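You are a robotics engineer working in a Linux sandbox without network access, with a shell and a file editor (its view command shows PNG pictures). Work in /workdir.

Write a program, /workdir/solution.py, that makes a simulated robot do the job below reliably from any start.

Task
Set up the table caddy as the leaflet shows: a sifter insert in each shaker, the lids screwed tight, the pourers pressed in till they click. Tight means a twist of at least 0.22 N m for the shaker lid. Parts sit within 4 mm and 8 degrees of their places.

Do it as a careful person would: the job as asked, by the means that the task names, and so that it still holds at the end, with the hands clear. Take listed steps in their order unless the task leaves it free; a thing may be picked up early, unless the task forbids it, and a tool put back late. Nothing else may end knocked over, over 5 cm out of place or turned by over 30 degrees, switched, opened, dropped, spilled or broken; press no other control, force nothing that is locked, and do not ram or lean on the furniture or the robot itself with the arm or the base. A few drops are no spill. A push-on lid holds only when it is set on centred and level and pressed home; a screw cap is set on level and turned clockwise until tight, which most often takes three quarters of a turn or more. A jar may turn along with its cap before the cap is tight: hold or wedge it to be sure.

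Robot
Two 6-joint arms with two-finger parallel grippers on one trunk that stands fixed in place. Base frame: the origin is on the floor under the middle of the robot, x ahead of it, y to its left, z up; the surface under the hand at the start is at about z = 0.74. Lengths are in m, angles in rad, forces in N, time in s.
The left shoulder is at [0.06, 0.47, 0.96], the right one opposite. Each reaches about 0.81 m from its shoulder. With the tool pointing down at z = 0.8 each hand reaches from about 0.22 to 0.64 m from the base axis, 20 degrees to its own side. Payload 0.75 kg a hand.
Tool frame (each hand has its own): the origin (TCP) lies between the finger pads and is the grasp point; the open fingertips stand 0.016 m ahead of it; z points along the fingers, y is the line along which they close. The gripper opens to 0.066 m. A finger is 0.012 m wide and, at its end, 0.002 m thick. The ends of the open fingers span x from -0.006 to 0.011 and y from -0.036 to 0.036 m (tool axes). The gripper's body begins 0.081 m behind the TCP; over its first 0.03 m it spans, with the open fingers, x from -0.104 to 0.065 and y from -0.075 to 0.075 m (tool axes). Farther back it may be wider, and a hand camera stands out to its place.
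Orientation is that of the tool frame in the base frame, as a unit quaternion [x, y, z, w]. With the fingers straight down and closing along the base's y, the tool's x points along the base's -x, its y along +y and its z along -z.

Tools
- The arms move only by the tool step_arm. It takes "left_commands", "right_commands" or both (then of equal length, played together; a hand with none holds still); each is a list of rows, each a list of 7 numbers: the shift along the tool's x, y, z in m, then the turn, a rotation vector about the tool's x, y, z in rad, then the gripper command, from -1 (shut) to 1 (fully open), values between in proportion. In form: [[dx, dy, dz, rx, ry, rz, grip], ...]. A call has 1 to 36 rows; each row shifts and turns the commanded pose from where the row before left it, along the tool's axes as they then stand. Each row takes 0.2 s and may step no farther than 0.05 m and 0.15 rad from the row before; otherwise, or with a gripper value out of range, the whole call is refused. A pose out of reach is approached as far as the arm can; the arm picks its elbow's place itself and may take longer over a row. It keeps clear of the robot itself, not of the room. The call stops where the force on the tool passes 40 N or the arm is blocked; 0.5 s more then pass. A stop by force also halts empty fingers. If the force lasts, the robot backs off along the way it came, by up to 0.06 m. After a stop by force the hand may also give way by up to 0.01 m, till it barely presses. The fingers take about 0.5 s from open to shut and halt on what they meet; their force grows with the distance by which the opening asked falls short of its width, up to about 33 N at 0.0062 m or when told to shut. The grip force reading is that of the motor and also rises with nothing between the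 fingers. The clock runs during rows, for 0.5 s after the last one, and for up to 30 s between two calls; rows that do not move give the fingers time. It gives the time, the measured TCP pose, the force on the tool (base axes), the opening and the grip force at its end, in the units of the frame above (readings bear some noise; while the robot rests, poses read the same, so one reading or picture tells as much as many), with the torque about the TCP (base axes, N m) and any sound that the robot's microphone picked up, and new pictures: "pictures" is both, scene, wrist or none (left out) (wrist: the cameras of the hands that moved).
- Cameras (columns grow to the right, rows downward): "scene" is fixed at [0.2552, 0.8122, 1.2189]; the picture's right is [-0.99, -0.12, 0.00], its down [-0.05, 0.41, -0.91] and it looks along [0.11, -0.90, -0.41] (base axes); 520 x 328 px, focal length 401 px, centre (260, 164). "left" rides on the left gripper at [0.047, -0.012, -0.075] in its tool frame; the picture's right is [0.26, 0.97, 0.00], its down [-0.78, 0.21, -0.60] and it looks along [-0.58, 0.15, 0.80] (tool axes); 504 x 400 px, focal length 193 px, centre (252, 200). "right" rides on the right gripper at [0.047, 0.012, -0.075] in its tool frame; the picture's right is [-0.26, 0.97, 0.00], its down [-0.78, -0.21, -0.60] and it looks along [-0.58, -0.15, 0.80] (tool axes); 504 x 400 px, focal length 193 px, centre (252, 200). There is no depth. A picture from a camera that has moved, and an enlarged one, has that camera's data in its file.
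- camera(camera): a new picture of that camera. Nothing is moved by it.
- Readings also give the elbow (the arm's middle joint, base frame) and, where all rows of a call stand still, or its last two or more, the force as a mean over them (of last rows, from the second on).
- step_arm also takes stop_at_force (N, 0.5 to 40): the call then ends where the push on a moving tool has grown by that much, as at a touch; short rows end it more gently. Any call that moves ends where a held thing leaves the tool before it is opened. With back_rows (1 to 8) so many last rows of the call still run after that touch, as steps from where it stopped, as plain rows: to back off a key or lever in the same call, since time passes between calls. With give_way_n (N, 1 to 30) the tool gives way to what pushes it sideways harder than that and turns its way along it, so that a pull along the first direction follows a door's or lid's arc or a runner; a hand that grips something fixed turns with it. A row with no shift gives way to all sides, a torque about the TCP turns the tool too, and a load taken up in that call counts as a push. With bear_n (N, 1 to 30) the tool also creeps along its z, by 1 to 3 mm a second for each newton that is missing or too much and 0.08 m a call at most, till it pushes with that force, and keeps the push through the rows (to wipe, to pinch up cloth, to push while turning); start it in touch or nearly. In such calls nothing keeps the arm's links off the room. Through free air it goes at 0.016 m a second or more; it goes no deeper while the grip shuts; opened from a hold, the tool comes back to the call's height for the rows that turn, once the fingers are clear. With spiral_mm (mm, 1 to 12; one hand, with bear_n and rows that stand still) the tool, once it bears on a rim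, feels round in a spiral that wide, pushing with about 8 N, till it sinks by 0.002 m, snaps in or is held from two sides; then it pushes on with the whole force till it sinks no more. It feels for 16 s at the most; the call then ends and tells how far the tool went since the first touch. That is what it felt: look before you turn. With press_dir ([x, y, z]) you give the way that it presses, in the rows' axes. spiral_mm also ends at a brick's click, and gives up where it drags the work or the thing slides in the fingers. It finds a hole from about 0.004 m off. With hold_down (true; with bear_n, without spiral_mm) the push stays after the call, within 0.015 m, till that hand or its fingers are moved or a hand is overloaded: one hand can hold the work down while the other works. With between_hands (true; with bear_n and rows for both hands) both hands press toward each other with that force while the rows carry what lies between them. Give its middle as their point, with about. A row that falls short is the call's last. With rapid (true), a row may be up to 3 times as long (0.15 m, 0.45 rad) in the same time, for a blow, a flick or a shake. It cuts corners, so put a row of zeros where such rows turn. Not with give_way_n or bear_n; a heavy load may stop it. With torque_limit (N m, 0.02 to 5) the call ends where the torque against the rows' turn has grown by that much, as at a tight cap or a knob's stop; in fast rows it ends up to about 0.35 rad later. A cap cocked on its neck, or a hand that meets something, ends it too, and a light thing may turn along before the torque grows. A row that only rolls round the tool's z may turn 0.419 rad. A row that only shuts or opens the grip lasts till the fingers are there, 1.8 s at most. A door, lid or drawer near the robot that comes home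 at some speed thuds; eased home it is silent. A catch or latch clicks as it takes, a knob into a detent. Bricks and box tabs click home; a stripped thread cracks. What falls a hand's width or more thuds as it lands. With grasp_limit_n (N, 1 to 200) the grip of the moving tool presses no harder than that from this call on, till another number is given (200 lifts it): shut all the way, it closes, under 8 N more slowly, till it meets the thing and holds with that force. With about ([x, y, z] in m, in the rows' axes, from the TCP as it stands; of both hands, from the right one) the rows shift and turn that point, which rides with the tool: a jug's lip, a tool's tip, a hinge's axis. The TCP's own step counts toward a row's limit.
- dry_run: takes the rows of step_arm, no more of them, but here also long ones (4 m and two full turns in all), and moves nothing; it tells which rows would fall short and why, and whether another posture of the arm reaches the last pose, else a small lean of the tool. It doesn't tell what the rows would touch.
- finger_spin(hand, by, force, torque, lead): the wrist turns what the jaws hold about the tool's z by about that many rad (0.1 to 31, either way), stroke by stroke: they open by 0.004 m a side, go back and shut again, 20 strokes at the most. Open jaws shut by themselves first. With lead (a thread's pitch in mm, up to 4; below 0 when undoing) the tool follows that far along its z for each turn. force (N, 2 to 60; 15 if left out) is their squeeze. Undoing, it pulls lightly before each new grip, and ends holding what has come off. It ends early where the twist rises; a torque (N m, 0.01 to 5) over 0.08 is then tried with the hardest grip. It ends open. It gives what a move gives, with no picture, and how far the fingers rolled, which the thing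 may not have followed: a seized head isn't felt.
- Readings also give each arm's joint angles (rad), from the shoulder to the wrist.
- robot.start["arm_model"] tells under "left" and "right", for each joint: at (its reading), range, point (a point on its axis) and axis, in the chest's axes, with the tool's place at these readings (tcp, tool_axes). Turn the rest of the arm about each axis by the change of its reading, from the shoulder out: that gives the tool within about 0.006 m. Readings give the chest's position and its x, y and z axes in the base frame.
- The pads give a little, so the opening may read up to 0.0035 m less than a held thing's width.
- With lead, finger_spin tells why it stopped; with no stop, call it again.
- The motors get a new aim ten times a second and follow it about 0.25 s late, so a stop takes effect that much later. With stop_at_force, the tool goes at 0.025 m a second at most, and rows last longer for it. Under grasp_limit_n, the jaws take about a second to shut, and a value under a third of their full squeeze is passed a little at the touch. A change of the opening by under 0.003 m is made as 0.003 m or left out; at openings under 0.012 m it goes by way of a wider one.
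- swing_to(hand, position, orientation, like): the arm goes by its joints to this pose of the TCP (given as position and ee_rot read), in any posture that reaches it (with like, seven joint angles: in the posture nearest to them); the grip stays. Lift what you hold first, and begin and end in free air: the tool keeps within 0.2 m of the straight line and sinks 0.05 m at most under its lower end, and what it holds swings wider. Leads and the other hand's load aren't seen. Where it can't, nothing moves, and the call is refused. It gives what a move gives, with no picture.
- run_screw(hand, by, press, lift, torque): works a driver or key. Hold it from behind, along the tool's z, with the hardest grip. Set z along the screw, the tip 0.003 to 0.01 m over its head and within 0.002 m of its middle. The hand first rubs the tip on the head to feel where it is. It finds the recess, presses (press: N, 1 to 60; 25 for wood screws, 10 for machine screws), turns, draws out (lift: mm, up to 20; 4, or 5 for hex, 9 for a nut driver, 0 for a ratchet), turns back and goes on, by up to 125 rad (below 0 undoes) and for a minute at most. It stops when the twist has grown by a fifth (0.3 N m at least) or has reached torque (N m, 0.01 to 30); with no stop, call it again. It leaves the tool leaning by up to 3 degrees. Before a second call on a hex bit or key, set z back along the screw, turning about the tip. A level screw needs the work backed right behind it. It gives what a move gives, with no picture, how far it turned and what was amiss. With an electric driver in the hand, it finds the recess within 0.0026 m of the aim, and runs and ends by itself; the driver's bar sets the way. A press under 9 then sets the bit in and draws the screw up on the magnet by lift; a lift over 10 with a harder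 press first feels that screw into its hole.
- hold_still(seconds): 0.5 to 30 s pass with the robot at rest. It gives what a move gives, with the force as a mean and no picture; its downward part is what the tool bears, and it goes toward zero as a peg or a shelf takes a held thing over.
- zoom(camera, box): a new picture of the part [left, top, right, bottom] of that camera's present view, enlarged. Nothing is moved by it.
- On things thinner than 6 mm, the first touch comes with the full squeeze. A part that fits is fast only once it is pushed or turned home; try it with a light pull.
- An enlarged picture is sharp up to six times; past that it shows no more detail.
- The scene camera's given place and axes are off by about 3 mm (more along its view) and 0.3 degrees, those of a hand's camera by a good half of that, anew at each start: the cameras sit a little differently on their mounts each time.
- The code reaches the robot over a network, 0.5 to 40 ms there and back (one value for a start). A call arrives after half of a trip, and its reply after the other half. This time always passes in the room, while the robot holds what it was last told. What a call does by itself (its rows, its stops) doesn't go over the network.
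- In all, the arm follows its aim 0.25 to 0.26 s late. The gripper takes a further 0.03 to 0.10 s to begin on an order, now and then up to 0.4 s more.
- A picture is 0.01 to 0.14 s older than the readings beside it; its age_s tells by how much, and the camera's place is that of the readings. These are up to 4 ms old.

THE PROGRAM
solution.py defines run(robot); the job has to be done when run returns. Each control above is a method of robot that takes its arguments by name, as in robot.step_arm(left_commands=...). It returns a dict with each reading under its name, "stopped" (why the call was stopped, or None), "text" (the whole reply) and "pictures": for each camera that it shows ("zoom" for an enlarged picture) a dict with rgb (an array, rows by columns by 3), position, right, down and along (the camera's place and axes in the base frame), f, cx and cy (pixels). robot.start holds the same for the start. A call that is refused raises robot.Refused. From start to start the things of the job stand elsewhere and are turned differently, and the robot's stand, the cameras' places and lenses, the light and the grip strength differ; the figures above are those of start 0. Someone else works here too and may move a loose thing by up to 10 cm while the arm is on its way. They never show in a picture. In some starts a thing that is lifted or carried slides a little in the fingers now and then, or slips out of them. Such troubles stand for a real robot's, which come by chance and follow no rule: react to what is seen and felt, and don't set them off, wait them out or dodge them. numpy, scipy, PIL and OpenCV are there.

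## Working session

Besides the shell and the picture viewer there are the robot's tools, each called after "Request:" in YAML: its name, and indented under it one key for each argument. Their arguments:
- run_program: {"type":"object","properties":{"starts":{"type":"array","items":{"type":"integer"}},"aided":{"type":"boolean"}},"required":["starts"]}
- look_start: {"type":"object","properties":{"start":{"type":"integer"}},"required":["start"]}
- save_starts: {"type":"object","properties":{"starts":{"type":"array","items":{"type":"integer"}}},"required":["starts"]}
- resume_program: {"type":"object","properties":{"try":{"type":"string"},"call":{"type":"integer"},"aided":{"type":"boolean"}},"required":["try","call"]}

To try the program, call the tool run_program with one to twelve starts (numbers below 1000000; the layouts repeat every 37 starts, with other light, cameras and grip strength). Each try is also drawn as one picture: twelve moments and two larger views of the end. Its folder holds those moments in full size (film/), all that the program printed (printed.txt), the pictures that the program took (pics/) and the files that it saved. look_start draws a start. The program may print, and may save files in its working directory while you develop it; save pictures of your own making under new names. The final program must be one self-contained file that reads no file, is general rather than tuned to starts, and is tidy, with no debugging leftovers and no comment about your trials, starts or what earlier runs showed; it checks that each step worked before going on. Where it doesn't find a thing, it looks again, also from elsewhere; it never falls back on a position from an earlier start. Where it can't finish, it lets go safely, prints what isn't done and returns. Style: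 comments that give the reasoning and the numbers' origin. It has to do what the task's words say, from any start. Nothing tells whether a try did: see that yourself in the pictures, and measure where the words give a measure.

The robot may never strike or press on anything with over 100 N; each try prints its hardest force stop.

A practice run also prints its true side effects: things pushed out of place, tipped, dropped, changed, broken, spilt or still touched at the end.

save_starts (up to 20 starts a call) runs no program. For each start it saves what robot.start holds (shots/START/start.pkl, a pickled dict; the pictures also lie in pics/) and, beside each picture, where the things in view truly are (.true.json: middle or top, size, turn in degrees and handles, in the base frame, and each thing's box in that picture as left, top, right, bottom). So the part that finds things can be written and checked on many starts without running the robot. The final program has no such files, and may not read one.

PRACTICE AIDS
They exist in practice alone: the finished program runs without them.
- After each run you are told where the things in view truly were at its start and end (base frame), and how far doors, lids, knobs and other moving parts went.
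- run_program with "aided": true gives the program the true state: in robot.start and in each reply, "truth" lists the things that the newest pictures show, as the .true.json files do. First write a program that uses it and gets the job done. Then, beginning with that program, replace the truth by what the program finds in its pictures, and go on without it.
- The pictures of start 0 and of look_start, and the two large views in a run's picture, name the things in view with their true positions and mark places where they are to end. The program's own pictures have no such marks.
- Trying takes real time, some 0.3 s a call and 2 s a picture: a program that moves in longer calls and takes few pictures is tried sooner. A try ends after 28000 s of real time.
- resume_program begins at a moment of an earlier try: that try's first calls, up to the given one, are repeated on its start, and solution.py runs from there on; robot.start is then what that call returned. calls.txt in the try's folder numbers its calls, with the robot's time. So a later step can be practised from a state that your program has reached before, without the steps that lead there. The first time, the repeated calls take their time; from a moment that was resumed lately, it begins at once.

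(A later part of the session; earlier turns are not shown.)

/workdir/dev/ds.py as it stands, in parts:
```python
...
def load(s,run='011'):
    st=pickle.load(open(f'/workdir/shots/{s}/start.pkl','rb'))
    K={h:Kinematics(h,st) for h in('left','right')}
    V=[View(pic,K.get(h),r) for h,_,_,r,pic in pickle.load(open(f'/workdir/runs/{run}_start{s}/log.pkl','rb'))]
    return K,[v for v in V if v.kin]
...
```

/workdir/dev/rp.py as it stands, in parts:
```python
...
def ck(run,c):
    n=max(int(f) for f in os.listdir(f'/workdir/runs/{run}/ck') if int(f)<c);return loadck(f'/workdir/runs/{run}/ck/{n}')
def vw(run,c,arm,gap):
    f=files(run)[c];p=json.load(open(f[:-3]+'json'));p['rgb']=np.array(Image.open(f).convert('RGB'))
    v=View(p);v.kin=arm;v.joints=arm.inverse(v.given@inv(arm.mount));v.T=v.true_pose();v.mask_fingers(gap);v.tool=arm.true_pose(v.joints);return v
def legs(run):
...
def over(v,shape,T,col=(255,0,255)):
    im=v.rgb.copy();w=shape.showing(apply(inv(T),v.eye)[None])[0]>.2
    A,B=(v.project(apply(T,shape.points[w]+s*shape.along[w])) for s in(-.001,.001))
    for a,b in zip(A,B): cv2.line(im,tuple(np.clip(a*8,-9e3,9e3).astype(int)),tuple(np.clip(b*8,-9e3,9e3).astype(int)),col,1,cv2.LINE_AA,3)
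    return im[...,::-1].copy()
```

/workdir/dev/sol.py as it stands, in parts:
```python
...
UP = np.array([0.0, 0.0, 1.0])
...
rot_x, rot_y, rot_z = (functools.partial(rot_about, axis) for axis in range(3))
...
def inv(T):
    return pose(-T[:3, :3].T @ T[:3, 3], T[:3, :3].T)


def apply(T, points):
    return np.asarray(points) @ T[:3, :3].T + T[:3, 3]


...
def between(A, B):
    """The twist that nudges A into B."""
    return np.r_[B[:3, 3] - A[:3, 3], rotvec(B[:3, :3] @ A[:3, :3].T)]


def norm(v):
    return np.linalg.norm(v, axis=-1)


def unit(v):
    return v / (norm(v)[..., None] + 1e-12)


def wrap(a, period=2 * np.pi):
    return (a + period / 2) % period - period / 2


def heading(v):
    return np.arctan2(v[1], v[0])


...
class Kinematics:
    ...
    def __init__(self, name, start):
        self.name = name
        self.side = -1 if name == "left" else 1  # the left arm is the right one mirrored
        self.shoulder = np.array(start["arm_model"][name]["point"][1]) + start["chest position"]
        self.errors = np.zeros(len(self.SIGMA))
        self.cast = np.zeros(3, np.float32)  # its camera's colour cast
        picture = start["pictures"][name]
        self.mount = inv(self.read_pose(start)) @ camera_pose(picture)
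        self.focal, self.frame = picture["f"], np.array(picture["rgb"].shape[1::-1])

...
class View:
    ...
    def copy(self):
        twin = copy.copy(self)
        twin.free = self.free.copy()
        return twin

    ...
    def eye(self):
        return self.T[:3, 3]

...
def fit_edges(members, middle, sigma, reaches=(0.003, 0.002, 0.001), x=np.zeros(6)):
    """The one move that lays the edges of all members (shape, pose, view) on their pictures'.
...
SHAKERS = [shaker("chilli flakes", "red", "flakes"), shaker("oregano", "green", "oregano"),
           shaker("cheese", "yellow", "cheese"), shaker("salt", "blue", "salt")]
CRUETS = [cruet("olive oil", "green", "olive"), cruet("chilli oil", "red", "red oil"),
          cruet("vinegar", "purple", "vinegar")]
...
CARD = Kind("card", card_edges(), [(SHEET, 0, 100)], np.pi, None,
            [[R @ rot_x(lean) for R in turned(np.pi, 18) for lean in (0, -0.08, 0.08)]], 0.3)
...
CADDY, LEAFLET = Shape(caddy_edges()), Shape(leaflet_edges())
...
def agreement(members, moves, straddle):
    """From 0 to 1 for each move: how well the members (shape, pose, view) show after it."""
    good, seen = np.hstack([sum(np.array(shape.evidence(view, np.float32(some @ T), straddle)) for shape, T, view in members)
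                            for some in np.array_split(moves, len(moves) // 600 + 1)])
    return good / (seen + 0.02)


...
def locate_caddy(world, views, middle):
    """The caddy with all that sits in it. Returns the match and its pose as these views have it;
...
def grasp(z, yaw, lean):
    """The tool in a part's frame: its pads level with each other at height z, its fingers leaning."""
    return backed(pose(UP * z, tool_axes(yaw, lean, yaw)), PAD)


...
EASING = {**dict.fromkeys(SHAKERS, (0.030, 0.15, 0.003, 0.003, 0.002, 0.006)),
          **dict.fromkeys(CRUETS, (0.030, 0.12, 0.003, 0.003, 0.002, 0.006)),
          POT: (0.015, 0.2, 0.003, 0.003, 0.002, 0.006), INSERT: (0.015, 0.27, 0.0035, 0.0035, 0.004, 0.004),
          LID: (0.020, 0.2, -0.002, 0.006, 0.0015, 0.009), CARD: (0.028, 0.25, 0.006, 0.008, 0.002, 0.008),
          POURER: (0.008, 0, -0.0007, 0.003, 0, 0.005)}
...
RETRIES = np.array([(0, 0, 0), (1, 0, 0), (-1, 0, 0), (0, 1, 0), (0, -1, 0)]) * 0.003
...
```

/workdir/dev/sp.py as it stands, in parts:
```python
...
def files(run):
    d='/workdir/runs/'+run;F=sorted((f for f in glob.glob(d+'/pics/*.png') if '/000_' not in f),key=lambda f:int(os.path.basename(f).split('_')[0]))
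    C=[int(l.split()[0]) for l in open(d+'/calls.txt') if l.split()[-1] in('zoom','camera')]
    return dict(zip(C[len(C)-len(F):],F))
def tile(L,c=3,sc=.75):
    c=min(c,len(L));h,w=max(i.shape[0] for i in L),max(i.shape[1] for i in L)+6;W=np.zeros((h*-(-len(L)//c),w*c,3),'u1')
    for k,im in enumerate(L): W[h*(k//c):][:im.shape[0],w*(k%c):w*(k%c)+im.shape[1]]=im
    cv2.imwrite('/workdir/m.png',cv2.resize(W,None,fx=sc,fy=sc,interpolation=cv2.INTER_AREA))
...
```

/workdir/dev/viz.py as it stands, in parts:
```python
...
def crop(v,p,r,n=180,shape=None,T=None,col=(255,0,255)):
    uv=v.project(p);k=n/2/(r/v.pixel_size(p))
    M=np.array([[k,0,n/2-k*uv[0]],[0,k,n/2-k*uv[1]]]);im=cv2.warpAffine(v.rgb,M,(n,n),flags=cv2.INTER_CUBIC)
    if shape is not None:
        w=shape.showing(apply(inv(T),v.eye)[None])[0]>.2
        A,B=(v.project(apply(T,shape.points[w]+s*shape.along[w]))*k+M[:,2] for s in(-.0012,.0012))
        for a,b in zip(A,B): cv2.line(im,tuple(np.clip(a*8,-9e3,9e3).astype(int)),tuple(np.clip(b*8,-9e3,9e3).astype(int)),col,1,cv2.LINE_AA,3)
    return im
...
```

```bash
cd /workdir; cat dev/t59.py; cat dev/rp.py; cat dev/viz.py; cat dev/sp.py; cat build.py; ls src dev | tr '\n' ' '
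```

```text
from hd import *
TR={147:dict(o=4,c=-5),148:dict(o=-2,v=0),149:dict(o=-3,v=1),150:dict(o=-2,c=-8),151:dict(o=-5,v=-1),152:dict(o=3,c=-6,v=7),154:dict(c=-7,o=-6),155:dict(o=0,v=1),156:dict(o=5,v=-10),157:dict(c=-6),158:dict(v=0,c=1)}
L=[];E=[]
for s,tr in TR.items():
    run=f'043_start{s}'
    for leg in legs(run):
        ev=[e for e in leg['ev'] if e[1]=='SEATED']
        if leg['kind'] is not POURER or not ev or leg['seat'][0] not in tr: continue
        c=ev[0][0];job=ck(run,c+1);W=job.world;arm=[a for a in job.arms if a.name==leg['arm']][0]
        part=[p for p in W.of(POURER) if p.seat and p.seat.name==leg['seat']][0];v=vw(run,c,arm,.038)
        m,cad=locate_caddy(W,[vw(run,c-2,arm,.038)],part.middle);T0=cad@inv(W.caddy)@part.pose
        out=[]
        for base in (part.pose,T0):
            T=base
            for it in range(2):
                m,move=locate([(part.shape,T,without_nearer(v,W.parts,part.middle))],part.middle,[.0025,.0025,0,0,0,.15*(it==0)],[.003,.003,.002,FIXED,FIXED,.2]);T=move@T
            out.append(np.degrees(between(base,T)[5]))
        hc=[e for e in leg['ev'] if e[1]=='held'][-1];hv=vw(run,hc[0],arm,.0232)
        t=tr[leg['seat'][0]];E.append([t]+out);print(s,leg['seat'][0],leg['arm'][0],'lean %.2f'%leg['lean'],'true',t,'est',np.round(out,1),'view az %.0f'%np.degrees(wrap(heading(part.middle-v.eye)-heading(part.pose[:,0]))),round(m,2))
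        L.append(crop(v,apply(T,UP*.042),.03,170,POURER.seated,T)[...,::-1])
E=np.array(E);print((E[:,1:]-E[:,:1]).mean(0),(E[:,1:]-E[:,:1]).std(0));tile(L,8,.9)
from viz import *
import sol,os,re
from sp import files,tile
def ck(run,c):
    n=max(int(f) for f in os.listdir(f'/workdir/runs/{run}/ck') if int(f)<c);return loadck(f'/workdir/runs/{run}/ck/{n}')
def vw(run,c,arm,gap):
    f=files(run)[c];p=json.load(open(f[:-3]+'json'));p['rgb']=np.array(Image.open(f).convert('RGB'))
    v=View(p);v.kin=arm;v.joints=arm.inverse(v.given@inv(arm.mount));v.T=v.true_pose();v.mask_fingers(gap);v.tool=arm.true_pose(v.joints);return v
def legs(run):
    out=[]
    for l in open(f'/workdir/runs/{run}/log.txt'):
        w=l.split()
        if len(w)>2 and w[2]=='LEG':
            m=re.match(r'(\d+) \S+ LEG (.*) (left|right) (\S+) (\S+) (\S+) (\S+) \[(.*?)\] (.*) \[(.*)\]',l);g=m.groups()
            out.append(dict(c=int(g[0]),kind=KN[g[1]],arm=g[2],w=float(g[4]),z=float(g[5]),lean=float(g[6]),p=np.array(g[7].split(),float),seat=g[8],ev=[]))
        elif out and len(w)>2 and w[0].isdigit(): out[-1]['ev'].append((int(w[0]),w[2],l))
    return out
def over(v,shape,T,col=(255,0,255)):
    im=v.rgb.copy();w=shape.showing(apply(inv(T),v.eye)[None])[0]>.2
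    A,B=(v.project(apply(T,shape.points[w]+s*shape.along[w])) for s in(-.001,.001))
    for a,b in zip(A,B): cv2.line(im,tuple(np.clip(a*8,-9e3,9e3).astype(int)),tuple(np.clip(b*8,-9e3,9e3).astype(int)),col,1,cv2.LINE_AA,3)
    return im[...,::-1].copy()
from ds import *
def crop(v,p,r,n=180,shape=None,T=None,col=(255,0,255)):
    uv=v.project(p);k=n/2/(r/v.pixel_size(p))
    M=np.array([[k,0,n/2-k*uv[0]],[0,k,n/2-k*uv[1]]]);im=cv2.warpAffine(v.rgb,M,(n,n),flags=cv2.INTER_CUBIC)
    if shape is not None:
        w=shape.showing(apply(inv(T),v.eye)[None])[0]>.2
        A,B=(v.project(apply(T,shape.points[w]+s*shape.along[w]))*k+M[:,2] for s in(-.0012,.0012))
        for a,b in zip(A,B): cv2.line(im,tuple(np.clip(a*8,-9e3,9e3).astype(int)),tuple(np.clip(b*8,-9e3,9e3).astype(int)),col,1,cv2.LINE_AA,3)
    return im
def best(V,p,n=8):
    near=[v for v,g in zip(V,sharpest(V,p[None],n)) if g[0]];near.sort(key=lambda v:norm(p-v.eye)/v.f);return near
KN={k.name:k for k in WANTED}
import sys,glob,cv2,numpy as np,os,functools
@functools.cache
def files(run):
    d='/workdir/runs/'+run;F=sorted((f for f in glob.glob(d+'/pics/*.png') if '/000_' not in f),key=lambda f:int(os.path.basename(f).split('_')[0]))
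    C=[int(l.split()[0]) for l in open(d+'/calls.txt') if l.split()[-1] in('zoom','camera')]
    return dict(zip(C[len(C)-len(F):],F))
def tile(L,c=3,sc=.75):
    c=min(c,len(L));h,w=max(i.shape[0] for i in L),max(i.shape[1] for i in L)+6;W=np.zeros((h*-(-len(L)//c),w*c,3),'u1')
    for k,im in enumerate(L): W[h*(k//c):][:im.shape[0],w*(k%c):w*(k%c)+im.shape[1]]=im
    cv2.imwrite('/workdir/m.png',cv2.resize(W,None,fx=sc,fy=sc,interpolation=cv2.INTER_AREA))
if __name__=='__main__':
    L=[]
    for a in sys.argv[1:]:
        if 'start' in a: run=a;continue
        im=cv2.imread(files(run)[int(a)]);cv2.putText(im,a,(4,16),0,.55,(255,0,255),1);L.append(im)
    tile(L)
import glob,sys,re
def build(out='solution.py',dev=True,resume=None,extra=()):
    s='\n\n'.join(open(f).read() for f in sorted(glob.glob('/workdir/src/*.py')))
    if dev: s+='\n\n'+open('/workdir/dev/dev.py').read().replace('RESUME=None','RESUME=%r'%resume)+''.join(open(f).read() for f in extra)
    else: s=''.join(l for l in s.splitlines(True) if not l.rstrip().endswith('#D'))
    open('/workdir/'+out,'w').write(s)
if __name__=='__main__':
    build('dev/sol.py');a=sys.argv[1:]
    build('solution.py',a!=['final'],next((x for x in a if '/ck/' in x),None),[x for x in a if x.endswith('.py')])
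dev: __pycache__ cal1.pkl cal11.pkl cal2.pkl cal27.pkl cal28.pkl cal31.pkl cal35.pkl cal37.pkl cal4.pkl cal40.pkl cal45.pkl cal46.pkl cal51.pkl cal57.pkl cal6.pkl cal61.pkl cal62.pkl cal64.pkl cal65.pkl cal7.pkl cal71.pkl cal73.pkl cal8.pkl cal9.pkl cal_039_start111.pkl cal_039_start112.pkl cal_039_start113.pkl cal_039_start114.pkl cal_039_start115.pkl cal_039_start116.pkl cal_039_start117.pkl cal_039_start118.pkl cal_039_start119.pkl cal_039_start120.pkl cal_039_start121.pkl cal_039_start122.pkl cal_040_start123.pkl cal_040_start124.pkl cal_040_start125.pkl cal_040_start126.pkl cal_040_start127.pkl cal_040_start128.pkl cal_040_start129.pkl cal_040_start130.pkl cal_040_start131.pkl cal_040_start132.pkl cal_040_start133.pkl cal_040_start134.pkl cal_042_start135.pkl cal_042_start136.pkl cal_042_start137.pkl cal_042_start138.pkl cal_042_start139.pkl cal_042_start140.pkl cal_042_start141.pkl cal_042_start142.pkl cal_042_start143.pkl cal_042_start144.pkl cal_042_start145.pkl cal_042_start146.pkl data0.pkl dev.py ds.py e.py e1.py ed.py fit0.py fitshape.py found37.pkl found40.pkl found45.pkl found46.pkl found51.pkl found57.pkl found61.pkl found62.pkl found64.pkl found65.pkl found71.pkl found73.pkl gt37.pkl gt40.pkl gt45.pkl gt46.pkl gt51.pkl gt57.pkl gt61.pkl gt62.pkl gt64.pkl gt65.pkl gt71.pkl gt73.pkl h.py hd.py hx.py kin.py meas.py mkgt.py o1 o2 paintdata.pkl paints.pkl pourers.pkl pv.pkl reg0.py reg1.py rp.py show.py sol.py sp.py state5.pkl state5b.pkl state5c.pkl state5d.pkl state5e.pkl state5f.pkl state5g.pkl state5h.pkl sv.py t1.py t10.py t11.py t12.py t13.py t14.py t15.py t16.py t17.py t18.py t2.py t20.py t21.py t22.py t23.py t24.py t25.py t26.py t27.py t28.py t29.py t3.py t30.py t31.py t32.py t33.py t34.py t35.py t36.py t37.py t38.py t4.py t40.py t41.py t42.py t43.py t44.py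 t45.py t46.py t47.py t48.py t49.py t5.py t50.py t51.py t52.py t53.py t54.py t55.py t56.py t57.py t58.py t59.py t6.py t7.py t8.py t9.py tcal.py tcal2.py tmp.pkl tmp2.pkl tmp3.pkl tmp4.pkl tmp5.pkl tmp6.pkl tplan.py vis.py viz.py w_039_start111.pkl w_039_start112.pkl w_039_start113.pkl w_039_start114.pkl w_039_start115.pkl w_039_start116.pkl w_039_start117.pkl w_039_start118.pkl w_039_start119.pkl w_039_start120.pkl w_039_start121.pkl w_039_start122.pkl w_040_start123.pkl w_040_start124.pkl w_040_start125.pkl w_040_start126.pkl w_040_start127.pkl w_040_start128.pkl w_040_start129.pkl w_040_start130.pkl w_040_start131.pkl w_040_start132.pkl w_040_start133.pkl w_040_start134.pkl w_042_start135.pkl w_042_start136.pkl w_042_start137.pkl w_042_start138.pkl w_042_start139.pkl w_042_start140.pkl w_042_start141.pkl w_042_start142.pkl w_042_start143.pkl w_042_start144.pkl w_042_start145.pkl w_042_start146.pkl wold x.py x1.py x5.py x_cal.py x_fric.py  src: 10_geometry.py 20_kinematics.py 25_arm.py 30_views.py 40_calibration.py 50_shapes.py 55_kinds.py 58_world.py 60_finding.py 61_watching.py 62_hand.py 63_routes.py 64_planning.py 70_job.py 
```

```bash
cd /workdir; awk '$1>=940 && $1<=1041' runs/043_start151/log.txt | cut -c1-210; cd dev; python3 sp.py 043_start151 1047 1049 1059 1166 1168 1178 1180 1251 1253
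```

```text
942 1287  stroke 2.357 11.79 False False 0.0444 2.607 [1.7 -1.4 0.9 -0.1 -0.1 0.0] 0.13
946 1298 !! step_arm stopped in row 8 (right hand): the torque grew by the amount asked; the commanded pose is now the measured one None
946 1298  stroke 0.9256 12.72 False True 0.0443 0.2852 [0.5 0.3 0.6 -0.1 -0.5 0.0] 0.07
950 1306 !! step_arm stopped in row 7 (right hand): the torque grew by the amount asked; the commanded pose is now the measured one None
950 1306  stroke 0.1494 12.87 True True 0.0439 0.3462 [0.1 -2.3 1.5 0.1 -1.4 0.0] 0.03
953 1309 TIGHT 12.87 2
955 1310 caddy 0.7215 [0.3 0.1 0.6 0.3 0.1 0.1]
957 1311 SEATED lid salt 0.8483 [0.2 0.4 -0.8 0.0 -1.1 0.0]
957 1311 ck cpu 62
957 1311 ck cpu 62
957 1311 ck cpu 62
957 1311 LEG toothpicks right 1.173 0.03 0.035 0.15 [0.667 -0.403 0.786] toothpicks [0.544 -0.125 0.762]
958 1312 way 1 [1.0]
961 1316 confirm toothpicks 0.4665 [-0.0 -0.2 -0.0 0.0 -0.0 0.0]
964 1319 confirm toothpicks 0.5067 [-0.1 -0.1 -0.1 -0.0 -0.0 0.0]
966 1321 at [-1.0 0.7 1.3 0.3 -0.2 -0.1]
968 1324 grip 0.0284 0.03 [1.6 0.5 -1.1 0.0 -0.0 0.2]
969 1325 way 1 [1.0]
972 1328 held 0.2164 [-0.5 0.8 -0.1 0.1 -0.2 -0.0] 0.0284
974 1329 caddy 0.6618 [0.1 -0.3 0.2 0.2 0.0 0.0]
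976 1332  dip [-1.1 -1.6 -3.1 -0.3 0.6 -0.1] -0.2048
978 1335  up [-0.5 -1.7 -6.6]
979 1336  in [0.4 0.7 -10.8] [-11.4, -7.4, 2.2]
980 1337  in [-0.2 -0.5 -18.9] [6.6, 4.9, 9.7]
986 1342 caddy 0.6875 [0.3 -0.1 0.4 0.2 -0.0 0.1]
988 1343 SEATED toothpicks toothpicks 0.5236 [-0.9 -0.7 2.6 -0.2 -0.5 0.0]
988 1343 ck cpu 63
988 1343 ck cpu 63
988 1343 LEG card right 0.4302 0.002 0.075 0.6 [0.547 -0.347 0.808] card [0.588 -0.128 0.762]
988 1343 way 2 [1.0, 1.0]
990 1348 way 1 [1.0]
993 1350 way 1 [1.0]
996 1353 way 1 [1.0]
999 1355 confirm card 0.7607 [0.3 0.2 -0.5 0.0 -2.9 -0.3]
1002 1357 confirm card 0.7489 [-0.1 0.1 -0.1 0.0 0.0 -0.1]
1004 1360 at [1.2 2.1 -0.4 -0.3 0.2 0.1]
1006 1361 grip 0.0008 0.002 [-0.9 -1.1 -0.9 0.2 -0.2 0.1]
1007 1363 way 1 [1.0]
1010 1366 held 0.6962 [0.0 0.0 -0.0 -0.1 -0.0 -0.0] 0.0008
1012 1367 caddy 0.645 [-0.2 -0.1 0.8 0.2 0.2 -0.3]
1014 1369  dip [0.5 -0.8 0.0 0.1 0.0 -0.2] -0.583
1015 1370  dip [0.2 -0.4 -0.9 -0.0 0.3 -0.3] -0.05369
1017 1374  up [0.7 0.8 -6.0]
1018 1375  in [0.4 0.8 -9.3] [-18.3, -8.4, 1.3]
1019 1376  in [0.3 1.3 -18.9] [1.7, 0.0, 4.9]
1025 1381 caddy 0.6242 [0.4 -0.1 0.9 0.2 0.2 0.2]
1025 1381 way 1 [1.0]
1028 1383 way 1 [1.0]
1031 1386 SEATED card card 0.7466 [0.7 1.3 -0.7 0.0 1.4 -0.1]
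1031 1386 ck cpu 63
1031 1386 ck cpu 63
1031 1386 LEG chilli oil right 2.548 0.0244 0.113 0.6 [0.381 -0.259 0.816] chilli oil [0.561 0.013 0.762]
1031 1386 way 1 [1.0]
1034 1392 confirm chilli oil 0.7616 [-1.0 1.4 -1.3 0.0 -0.0 0.2]
1037 1394 confirm chilli oil 0.7799 [-0.2 -0.1 -0.1 0.0 -0.0 -0.3]
1039 1397 at [0.2 -0.6 -1.1 0.0 -0.0 -0.1]
1041 1398 grip 0.0229 0.0244 [0.6 -0.3 0.4 0.2 -0.1 0.0]
```

View /workdir/m.png

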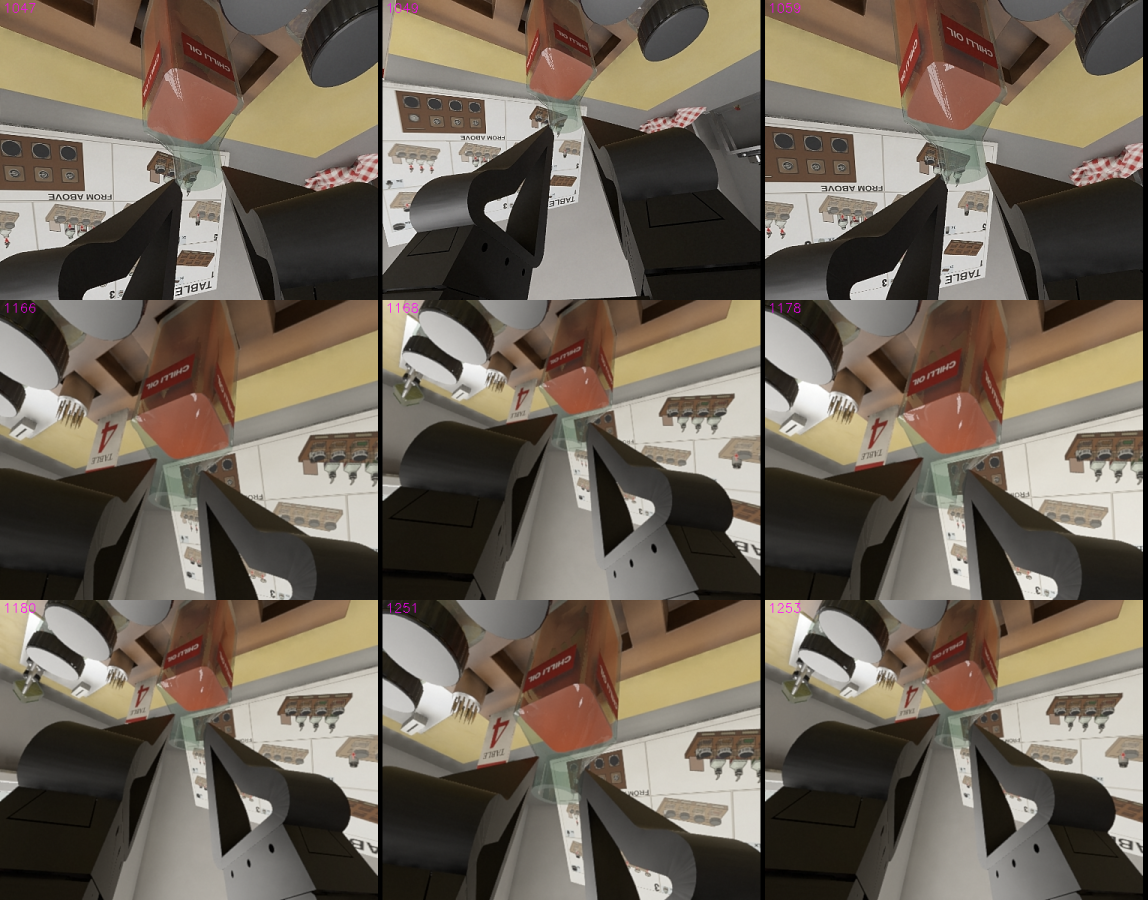

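```bash
cd /workdir/dev; cat hd.py; cat > t60.py <<'E'
from hd import *
run='043_start151'
L=[]
for c,name in ((1049,'right'),(1168,'left'),(1253,'left'),(1265,'left')):
    job=ck(run,c);W=job.world;arm=[a for a in job.arms if a.name==name][0]
    v=vw(run,c,arm,.023)
    m,cad=locate_caddy(W,[v],W.caddy[:3,3]);print(c,m,between(W.caddy,cad)*[1e3,1e3,1e3,57,57,57],cad[:3,3],np.degrees(heading(cad[:,0])))
    im=over(v,CADDY,cad)
    L.append(cv2.resize(im,None,fx=1.5,fy=1.5))
tile(L,2,.8)
E
python3 t60.py
```

```text
from rp import *
import glob
class Fake:
    def __init__(s,v,kind,hold,gap,w): s.pose,s.hold,s.load,s.gap,s.width=v.tool,hold,Part(kind,np.eye(4)),gap,w
def helds(pat,first=True,kinds=None):
    for d in sorted(sum((glob.glob('/workdir/runs/'+p+'_*') for p in pat.split(',')),[])):
        run=os.path.basename(d);job=ck(run,300 if '037' in run or '039' in run else 200)
        for leg in legs(run):
            if kinds and leg['kind'].name not in kinds: continue
            ev=[e for e in leg['ev'] if e[1]=='held' and 'wide' not in e[2]]
            for c,_,l in ev[:1 if first else 3]:
                arm=[a for a in job.arms if a.name==leg['arm']][0];gap=float(l.split()[-1])
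                if gap<.0004: continue
                yaw=np.pi/4 if abs(leg['w']-.0566)<1e-3 else 0
                yield dict(run=run,c=c,kind=leg['kind'],v=vw(run,c,arm,gap),hold=grasp(leg['z'],yaw,leg['lean']),gap=gap,w=leg['w'],leg=leg,log=l,arm=arm,neck=leg['kind'].period==np.pi/2 and leg['w']<.04)
def show(h,shape,hold,n=230,r=None):
    T=h['v'].tool@inv(hold);im=crop(h['v'],apply(T,h['kind'].middle),r or h['kind'].radius+.008,n,shape,T)[...,::-1].copy()
    cv2.putText(im,'%s:%d'%(h['run'].split('t')[-1],h['c']),(2,12),0,.4,(0,255,0),1);return im
if __name__=='__main__':
    L=[show(h,h['kind'].shape,h['hold'],190) for h in helds(sys.argv[1],True,sys.argv[2:])];print(len(L));tile(L[:42],7,.9)
1049 0.5528800732655523 [-0.024  0.553  0.652  0.121 -0.021  0.154] [ 0.529 -0.02   0.783] -92.6314491541681
1168 0.5302791091356405 [-1.101  1.379  1.583  0.11  -0.266  0.323] [ 0.528 -0.018  0.784] -92.24942859605414
1253 0.5436741471164923 [ 0.913 -0.736  1.353  0.036 -0.059 -0.212] [ 0.529 -0.018  0.783] -92.35784507190463
1265 0.5483328127557465 [ 0.807 -1.639  0.751  0.033 -0.311 -0.124] [ 0.529 -0.019  0.783] -92.26857903812565
```

View /workdir/m.png

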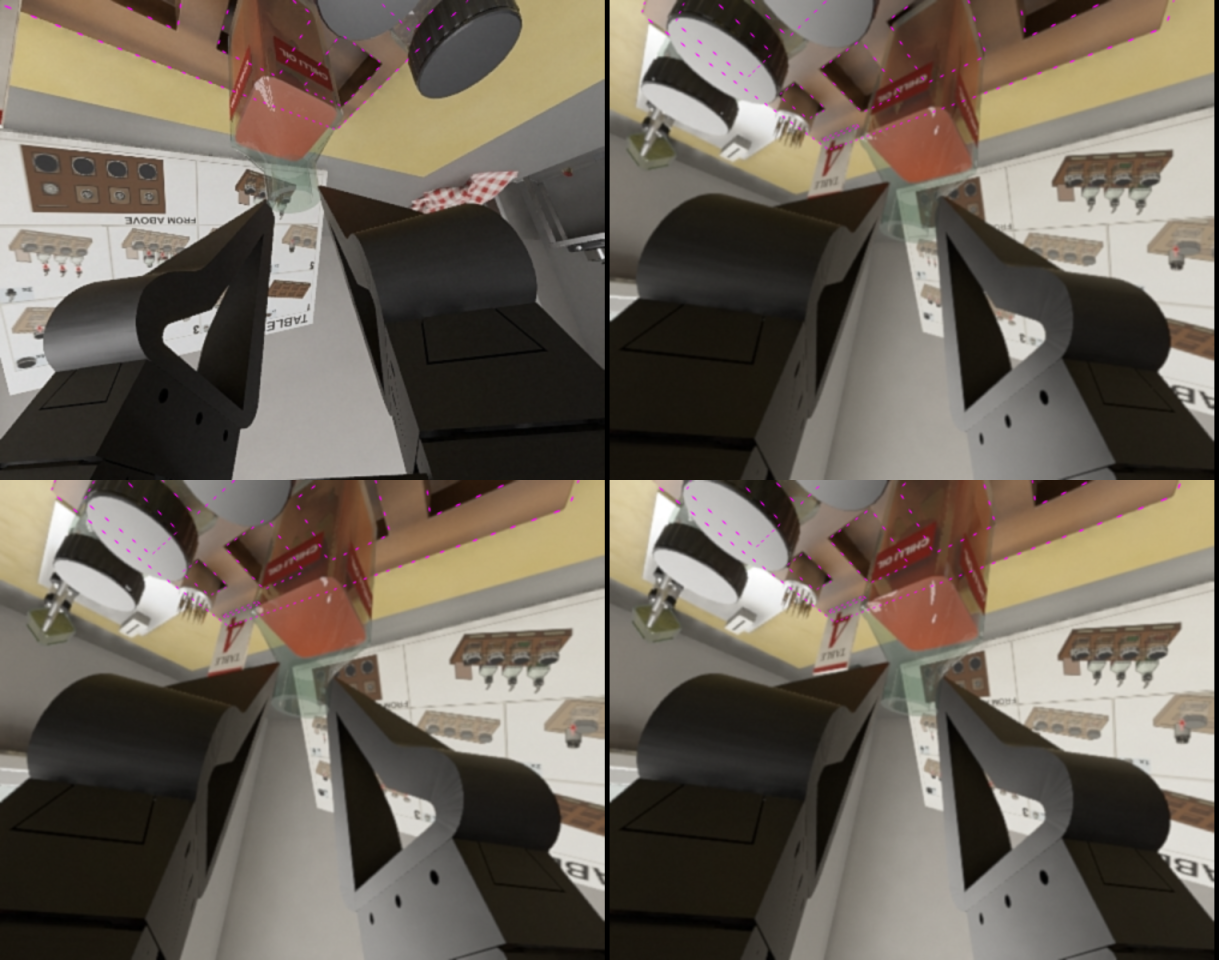

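```bash
cd /workdir/dev; cat > t60.py <<'E'
from hd import *
run='043_start151'
L=[]
for leg in legs(run):
    if leg['kind'].name!='chilli oil' or leg['c']>1330: continue
    ev=[e for e in leg['ev'] if e[1]=='held']
    job=ck(run,ev[0][0]);W=job.world;arm=[a for a in job.arms if a.name==leg['arm']][0]
    kind=leg['kind']
    for c,_,l in ev[:2]:
        v=vw(run,c,arm,.023)
        best=[]
        for yaw in np.arange(4)*np.pi/8:
          for piv in (-.2,-.1,0,.1,.2):
           for dz in (-.01,-.005,0,.005,.01):
            hold=grasp(leg['z']+dz,yaw,leg['lean']+piv);T=v.tool@inv(hold)
            best.append((agreement([(kind.shape,T,v)],np.eye(4)[None],.002)[0],yaw,piv,dz))
        m,yaw,piv,dz=max(best);hold=grasp(leg['z']+dz,yaw,leg['lean']+piv);T=v.tool@inv(hold)
        neck=apply(T,UP*leg['z'])
        for it in range(3):
            T=fit_edges([(kind.shape,T,v)],neck,[.002,.002,.002,.05,.05,.15])@T
        m2=agreement([(kind.shape,T,v)],np.eye(4)[None],.002)[0]
        print(c,leg['arm'],round(m,2),np.degrees(yaw),piv,dz,'->',round(m2,2),np.round(between(np.eye(4),hold@inv(v.tool)@T)*[1e3,1e3,1e3,57,57,57],1),'yaw vs caddy',np.degrees(wrap(heading(T[:,0])-heading(W.caddy[:,0]),np.pi/2)).round(1))
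        L.append(crop(v,apply(T,kind.middle),.075,380,kind.shape,T)[...,::-1].copy())
tile(L,3,1)
E
python3 t60.py
```

```text
1047 right 0.51 22.5 0.1 0.005 -> 0.57 [-2.9  0.8 -0.2  1.3  0.5 -3.7] yaw vs caddy 19.3
1059 right 0.54 22.5 0.2 0.01 -> 0.6 [ 0.9  0.2 -3.2  1.   0.1 -3.4] yaw vs caddy 18.6
1166 left 0.72 45.0 0 0 -> 0.83 [ 0.8  0.7 -0.3  0.3  0.4 -1.3] yaw vs caddy -1.4
1178 left 0.68 45.0 0 0 -> 0.85 [-4.4 -3.9 -0.6 -2.4  3.3 -0.7] yaw vs caddy -0.4
1251 left 0.79 45.0 0 0.005 -> 0.79 [-3.5 -2.9  3.7 -0.4  1.9  0.7] yaw vs caddy 0.2
1263 left 0.75 45.0 0.1 0.005 -> 0.86 [-0.5 -1.3  3.   0.   0.3  0.1] yaw vs caddy -0.3
1336 left 0.54 22.5 -0.2 -0.01 -> 0.66 [-5.3 -3.1  0.4 -1.6  4.3 -7.2] yaw vs caddy -8.4
```

View /workdir/m.png

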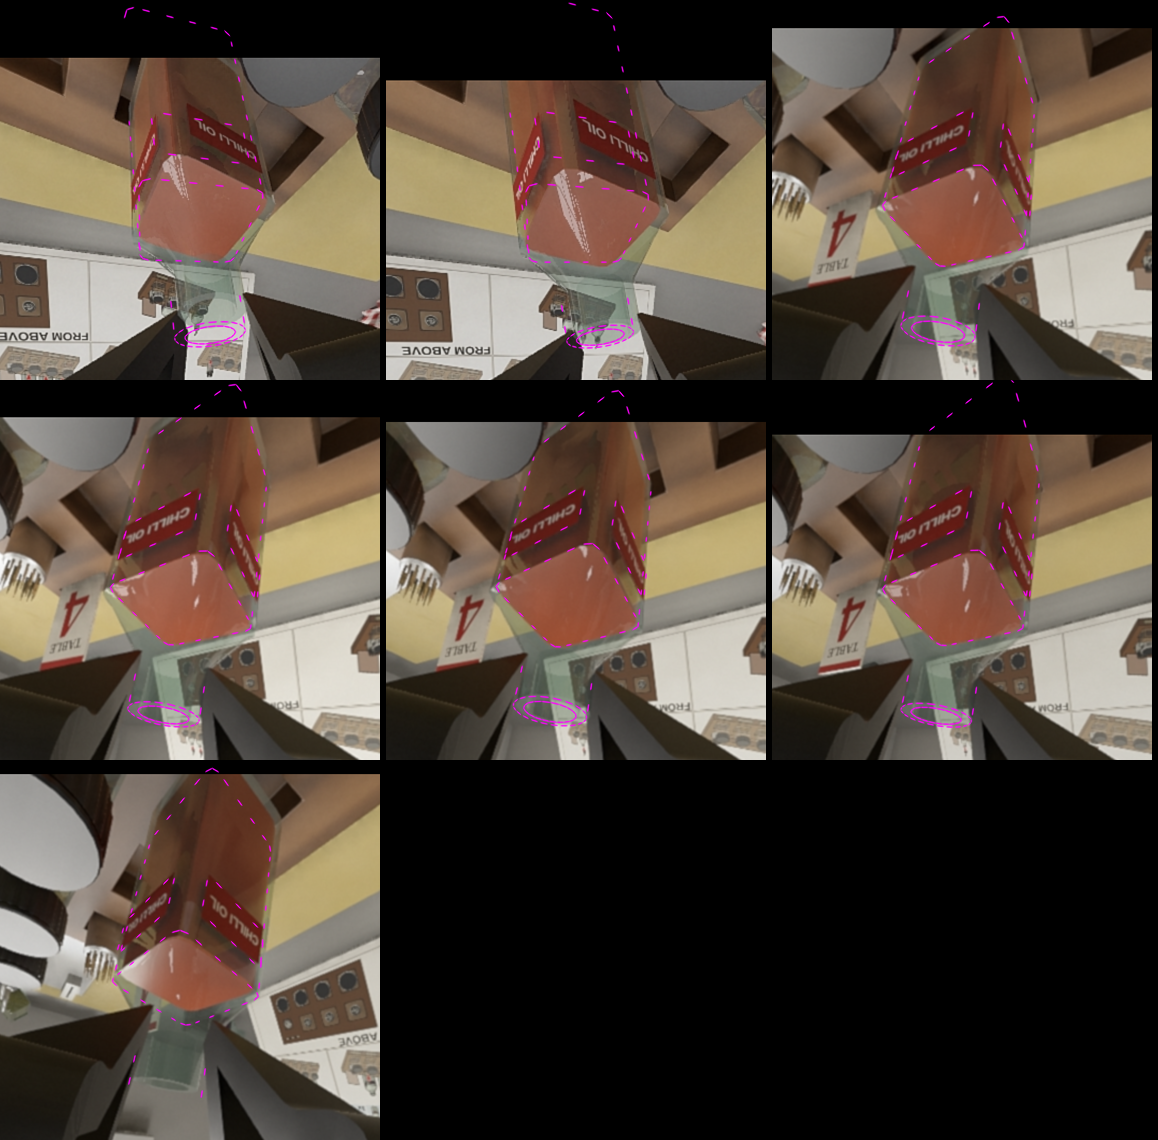

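```bash
cd /workdir/dev; cat > t61.py <<'E'
from hd import *
import collections
S=collections.defaultdict(list)
for d in sorted(glob.glob('/workdir/runs/04[23]_*')):
    run=os.path.basename(d)
    for leg in legs(run):
        if leg['seat']=='None': continue
        k=leg['kind'];n=sum(e[1]=='up' for e in leg['ev']);tr=[e[2].strip()[-40:] for e in leg['ev'] if e[1]=='TROUBLE']
        name='cruet' if k in CRUETS else 'shaker' if k in SHAKERS else k.name
        S[name,round(leg['w'],3)].append((n,run[-3:],leg['c'],leg['arm'][0],leg['lean'],tr[:1]))
for key,v in sorted(S.items()):
    print(key,len(v),collections.Counter(x[0] for x in v))
    for x in v:
        if x[0]>2 or (x[0]>1 and key[0] in('cruet','shaker')): print('    ',x)
E
python3 t61.py
```

```text
('card', 0.002) 24 Counter({1: 23, 2: 1})
('cruet', 0.024) 44 Counter({1: 38, 0: 3, 5: 3})
     (5, '151', 1031, 'r', 0.6, ['71 TROUBLE the chilli oil does not go in'])
     (5, '151', 1150, 'l', 0.6, ['21 TROUBLE the chilli oil does not go in'])
     (5, '151', 1236, 'l', 0.6, ['14 TROUBLE the chilli oil does not go in'])
('cruet', 0.045) 39 Counter({1: 32, 0: 3, 2: 2, 3: 2})
     (2, '135', 1278, 'l', -0.6, [])
     (2, '139', 1093, 'r', -0.6, [])
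     (3, '144', 1042, 'l', 0.6, ['393 TROUBLE the olive oil does not go in'])
     (3, '144', 1106, 'l', 0.6, ['455 TROUBLE the olive oil does not go in'])
('insert', 0.036) 102 Counter({1: 89, 3: 6, 2: 4, 5: 2, 4: 1})
     (3, '135', 766, 'l', 0.6, ['13 844 TROUBLE the insert does not go in'])
     (3, '136', 469, 'l', 0.6, ['16 568 TROUBLE the insert does not go in'])
     (3, '138', 935, 'l', 0.3, ['2 1001 TROUBLE the insert does not go in'])
     (3, '140', 384, 'l', 0.45, ['31 450 TROUBLE the insert does not go in'])
     (3, '146', 386, 'l', 0.6, ['34 454 TROUBLE the insert does not go in'])
     (5, '147', 352, 'l', 0.75, ['23 435 TROUBLE the insert does not go in'])
     (5, '151', 479, 'l', 0.6, ['50 621 TROUBLE the insert does not go in'])
     (4, '153', 466, 'l', 0.75, [])
     (3, '157', 373, 'l', 0.45, [])
('lid', 0.046) 99 Counter({1: 89, 0: 4, 3: 4, 2: 2})
     (3, '144', 647, 'l', 0.45, ['699 846 TROUBLE the lid does not go in'])
     (3, '144', 788, 'l', 0.45, [])
     (3, '147', 752, 'l', 0.6, [])
     (3, '155', 875, 'l', -0.9, [])
('pourer', 0.024) 127 Counter({1: 70, 0: 45, 3: 8, 2: 4})
     (3, '135', 1506, 'l', 0.6, ['4 1918 TROUBLE the pourer does not go in'])
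     (3, '142', 1099, 'r', 0.6, ['7 1516 TROUBLE the pourer does not go in'])
     (3, '142', 1162, 'r', 0.6, [])
     (3, '143', 1235, 'l', 0.45, ['1 1616 TROUBLE the pourer does not go in'])
     (3, '145', 1118, 'r', 0.6, ['5 1477 TROUBLE the pourer does not go in'])
     (3, '146', 1217, 'r', 0.6, ['4 1691 TROUBLE the pourer does not go in'])
     (3, '155', 1467, 'r', 0.6, [])
     (3, '158', 1184, 'r', 0.45, [])
('shaker', 0.038) 45 Counter({1: 24, 0: 19, 3: 1, 5: 1})
     (3, '145', 326, 'l', 0.75, ['73 373 TROUBLE the cheese does not go in'])
     (5, '153', 289, 'l', 0.75, [])
('shaker', 0.045) 79 Counter({1: 69, 0: 10})
('toothpicks', 0.03) 26 Counter({1: 22, 3: 2, 0: 1, 2: 1})
     (3, '138', 1525, 'r', 0.3, ['97 TROUBLE the toothpicks does not go in'])
     (3, '155', 1013, 'l', 0.75, [])
```

```bash
cd /workdir/dev; cat > t62.py <<'E'
from hd import *
import collections
S=collections.defaultdict(list)
def vec(l,k=0): return np.array(re.findall(r'\[(.*?)\]',l)[k].replace(',',' ').split(),float)
for d in sorted(glob.glob('/workdir/runs/043_*')):
    run=os.path.basename(d)
    for leg in legs(run):
        if leg['seat']=='None': continue
        k=leg['kind'];ups=[e for e in leg['ev'] if e[1]=='up'];n=len(ups)
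        if not n or any('does not go' in e[2] for e in leg['ev']): continue
        name='cruet' if k in CRUETS else 'shaker' if k in SHAKERS else k.name
        c=[e for e in leg['ev'] if e[1]=='caddy' and e[0]<ups[-1][0]][-1][0]
        eye=np.array(json.load(open(files(run)[c][:-3]+'json'))['position'])
        line=[l for l in open(d+'/log.txt') if l.startswith('%d '%leg['c']) and ' LEG ' in l][0];goal=vec(line,1)
        a=heading(goal-eye);up=vec(ups[-1][2]);ins=vec([e for e in leg['ev'] if e[1]=='in'][-1][2])
        sh=np.array([.06,.47*(1 if leg['arm']=='left' else -1),0]);low=unit((sh-goal)*[1,1,0])
        inside,dip,past,upr=EASING[k][2:]
        # final offset from the estimated mouth
        tot=(up*[1,1,0]-low*np.sign(inside)*past*350+ins*[1,1,0])+rot_z(a)@RETRIES[n-1]*1e3*(k is not CARD)
        S[name,leg['arm']].append(np.r_[(rot_z(-a)@tot)[:2],(rot_z(-heading(-low))@tot)[:2],n,norm((goal-sh)[:2]),leg['lean'],np.degrees(wrap(a-heading(-low))),int(run[-3:])])
np.set_printoptions(precision=1,suppress=True,linewidth=200)
for key,v in sorted(S.items()):
    v=np.array(v);print(key,len(v),'cam frame mean',v[:,:2].mean(0),'sd',v[:,:2].std(0),' shoulder frame',v[:,2:4].mean(0),v[:,2:4].std(0))
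    for x in v:
        if x[4]>1: print('      ',x[:5],x[5:7].round(2).tolist(),x[7:])
pickle.dump(dict(S),open('tmp.pkl','wb'))
E
python3 t62.py; cd ..; awk '$1>=352 && $1<=520' runs/043_start147/log.txt | cut -c1-170 | grep -v way
```

```text
('card', 'left') 2 cam frame mean [-1.6  0.4] sd [1.3 0.1]  shoulder frame [-1.5 -0.7] [0.9 1. ]
('card', 'right') 10 cam frame mean [ 0.4 -1.1] sd [1.9 1.1]  shoulder frame [ 1.3 -0.5] [1.2 1.8]
       [ 2.4 -1.8  3.  -0.5  2. ] [0.66, 0.6] [ 27.7 154. ]
('cruet', 'left') 4 cam frame mean [ 0.6 -0.7] sd [2.  1.1]  shoulder frame [ 0.6 -0.9] [2.  1.1]
('cruet', 'right') 32 cam frame mean [-0.4 -0.5] sd [2.  0.9]  shoulder frame [-0.6 -0.3] [1.8 1.2]
('insert', 'left') 38 cam frame mean [-0.3  0.1] sd [1.2 0.7]  shoulder frame [-0.1  0.3] [1.2 0.7]
       [ 1.6 -1.6  2.1 -0.9  4. ] [0.73, 0.75] [ 21.6 153. ]
       [-1.4 -0.8 -1.6 -0.2  3. ] [0.63, 0.45] [-24. 157.]
('insert', 'right') 11 cam frame mean [-0.7  0.3] sd [0.8 1. ]  shoulder frame [0.1 0.7] [1.  0.7]
('lid', 'left') 37 cam frame mean [1.5 0.2] sd [1.9 1.1]  shoulder frame [1.6 0. ] [1.9 0.9]
       [ 0.8 -0.4  0.8 -0.4  3. ] [0.69, 0.6] [  0.1 147. ]
       [-0.2 -2.3  0.3 -2.3  3. ] [0.75, -0.9] [ 12. 155.]
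('lid', 'right') 12 cam frame mean [1.  0.3] sd [1.9 1.7]  shoulder frame [2.3 0.2] [1.3 0.6]
('pourer', 'left') 6 cam frame mean [1.2 0.1] sd [1.4 0.6]  shoulder frame [1.1 0.4] [1.5 0.4]
('pourer', 'right') 34 cam frame mean [ 0.7 -0. ] sd [1.  1.3]  shoulder frame [0.9 0.2] [1.3 0.8]
       [-2.1  3.3 -2.2  3.2  3. ] [0.69, 0.6] [  1.3 155. ]
       [ 0.3 -0.3  0.4 -0.1  3. ] [0.62, 0.45] [ 29.5 158. ]
('shaker', 'left') 37 cam frame mean [ 0.8 -0.2] sd [1.7 1.4]  shoulder frame [ 0.4 -0.5] [1.8 1.4]
       [ 6.1 -3.4  6.  -3.5  5. ] [0.73, 0.75] [ -0.9 153. ]
('shaker', 'right') 12 cam frame mean [ 0.9 -0.1] sd [1.2 1. ]  shoulder frame [-0.1 -0.1] [1.4 1.1]
('toothpicks', 'left') 3 cam frame mean [-0.7  0.6] sd [1.2 0.3]  shoulder frame [-0.6  0.8] [1.1 0.5]
       [-0.5  0.3 -0.5  0.3  3. ] [0.72, 0.75] [  1.7 155. ]
('toothpicks', 'right') 9 cam frame mean [ 0.3 -0.1] sd [0.9 1. ]  shoulder frame [-0.  -0.3] [0.9 1. ]
352 345 SEATED insert oregano 0.7372 [-0.5 1.4 1.5 -0.4 -0.1 -0.0]
352 345 ck cpu 26
352 345 LEG insert left 3.103 0.036 0.01459 0.75 [0.607 0.404 0.757] cheese [0.430 -0.046 0.833]
355 349 confirm insert 0.697 [1.0 0.2 -1.1 0.1 -1.7 -0.0]
358 352 confirm insert 0.7479 [0.3 0.1 -1.0 -0.1 -0.2 0.2]
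360 354 at [0.8 1.2 1.0 0.0 0.3 0.1]
362 357 grip 0.0346 0.036 [-0.3 0.4 -4.9 0.1 0.0 0.1]
367 364 held 0.624 [-0.1 0.2 -0.9 -0.5 0.6 0.5] 0.0346
369 366 caddy 0.7217 [-0.9 -1.4 0.1 -0.3 -0.3 0.3]
371 368  dip [0.0 0.0 2.2 -0.1 0.2 0.2] 1.729
373 372  up [0.9 1.6 -0.9]
374 373  in [0.2 -3.1 -1.3] [-12.2, 10.9, 6.3]
375 375  wiggle [0.1 -2.5 -1.3]
379 379 held 0.6144 [0.5 0.0 -0.9 -0.5 0.5 0.5] 0.0346
381 380 caddy 0.7478 [0.0 -0.2 0.3 -0.2 -0.2 -0.1]
383 383  dip [0.9 -0.0 1.9 -0.1 0.2 0.1] 2.549
385 387  up [1.0 2.6 -1.5]
386 388  in [1.5 -1.0 -0.9] [-13.4, 12.5, 6.1]
387 390  wiggle [0.9 -0.9 -1.0]
391 394 held 0.6235 [0.1 0.3 -0.8 -0.5 0.4 0.5] 0.0346
393 395 caddy 0.7468 [-0.1 -0.5 -0.1 -0.4 -0.1 0.5]
395 398  dip [0.2 -0.1 2.3 -0.2 0.2 0.1] 1.781
397 402  up [0.204 0.898 -0.414]
398 403  in [-1.2 -3.1 -1.3] [-12.4, 10.1, 6.2]
399 405  wiggle [-0.9 -2.7 -1.1]
403 409 held 0.6359 [0.1 0.1 -0.5 -0.5 0.3 0.4] 0.0346
405 410 caddy 0.7597 [-0.2 0.5 0.2 -0.3 -0.1 -0.3]
407 413  dip [0.7 0.7 1.1 -0.2 0.2 0.2] 2.345
409 417  up [-0.129 0.531 0.044]
410 418  in [1.7 -1.1 0.1] [-12.9, 12.9, 5.6]
411 420  wiggle [0.4 -1.9 0.3]
415 424 held 0.6568 [0.5 0.1 -0.5 -0.4 0.1 0.4] 0.0346
417 425 caddy 0.7693 [-0.6 -0.0 0.2 -0.3 -0.1 0.4]
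419 427  dip [-0.5 1.4 -2.2 0.5 0.5 0.2] 1.042
421 432  up [1.9 1.1 0.3]
422 433  in [3.0 -1.8 0.5] [-12.6, 12.3, 4.9]
423 435  wiggle [3.1 -1.4 0.6]
423 435 TROUBLE the insert does not go in
429 441 held 0.7038 [-0.7 0.7 0.2 -0.5 0.1 0.5] 0.0346
431 444 down [1.7 -1.2 0.1 -0.1 -0.1 -0.1]
437 448 confirm insert 0.7284 [1.3 1.5 0.3 -0.0 -0.0 -0.0]
437 448 ck cpu 27
437 448 LEG insert left 0.2554 0.036 0.01311 0.45 [0.451 0.185 0.761] cheese [0.429 -0.049 0.833]
440 452 confirm insert 0.7174 [0.7 -0.0 0.6 -0.0 0.0 -0.0]
443 454 confirm insert 0.6991 [-0.2 -0.4 -0.4 0.0 0.0 0.0]
445 457 at [0.1 0.3 0.4 0.2 -0.0 -0.2]
447 459 grip 0.0347 0.036 [-0.4 -0.3 -0.7 0.2 0.2 0.2]
452 466 held 0.7251 [-0.7 0.6 -0.3 -0.0 -0.1 0.0] 0.0347
454 467 caddy 0.8442 [1.2 1.4 -0.2 0.0 -0.1 -0.7]
456 469  dip [1.5 -1.1 2.7 -0.2 0.0 0.1] -3.567
458 473  up [-0.4 1.5 -3.2]
459 474  in [0.1 -1.6 -3.4] [-13.1, 14.7, 3.9]
460 476  wiggle [0.9 -1.3 -3.2]
466 481 caddy 0.7431 [-0.0 0.6 1.5 0.4 0.2 0.1]
468 482 SEATED insert cheese 0.6122 [0.1 0.8 1.2 -0.1 -0.7 -0.0]
468 482 ck cpu 28
468 482 LEG insert left 3.536 0.036 0.01459 0.75 [0.608 0.334 0.757] salt [0.430 -0.117 0.833]
471 486 confirm insert 0.6097 [1.6 0.2 -1.1 0.0 -2.4 0.2]
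474 489 confirm insert 0.6545 [0.3 -0.1 -1.4 0.2 -0.7 -0.1]
476 491 at [-0.1 0.2 -1.4 -0.1 -0.0 0.1]
478 494 grip 0.0348 0.036 [-0.2 0.1 0.8 0.1 -0.0 0.0]
483 501 held 0.6452 [1.2 1.3 -0.6 -0.5 -0.1 0.5] 0.0348
485 502 caddy 0.553 [0.4 -3.0 0.2 0.2 -0.2 -0.7]
487 504  dip [1.7 -0.2 1.0 0.0 -0.1 0.1] 2.577
489 508  up [-0.8 1.3 -2.9]
490 510  in [0.9 -2.0 -4.2] [-12.7, 15.0, 3.1]
496 514 caddy 0.6709 [0.2 1.6 1.0 0.3 0.3 0.9]
498 516 SEATED insert salt 0.2407 [-0.6 -1.0 -0.5 -1.0 -3.6 0.0]
508 534 AGAIN 0.7997 [-0.6 1.6 1.4 0.2 -0.5 0.0]
508 534 ck cpu 28
508 534 ck cpu 28
508 534 LEG lid left 0.04 0.046 0.012 0.3 [0.290 0.050 0.765] chilli flakes [0.428 0.092 0.835]
512 545 confirm lid 0.826 [-0.5 -0.8 -0.5 0.0 0.0 0.0]
515 548 confirm lid 0.8575 [-0.3 -0.1 -0.1 0.0 0.0 0.0]
517 550 at [-0.4 0.2 -0.7 -0.4 -0.1 -0.1]
519 552 grip 0.0444 0.046 [-0.7 -0.1 0.5 -0.3 0.3 0.0]
```

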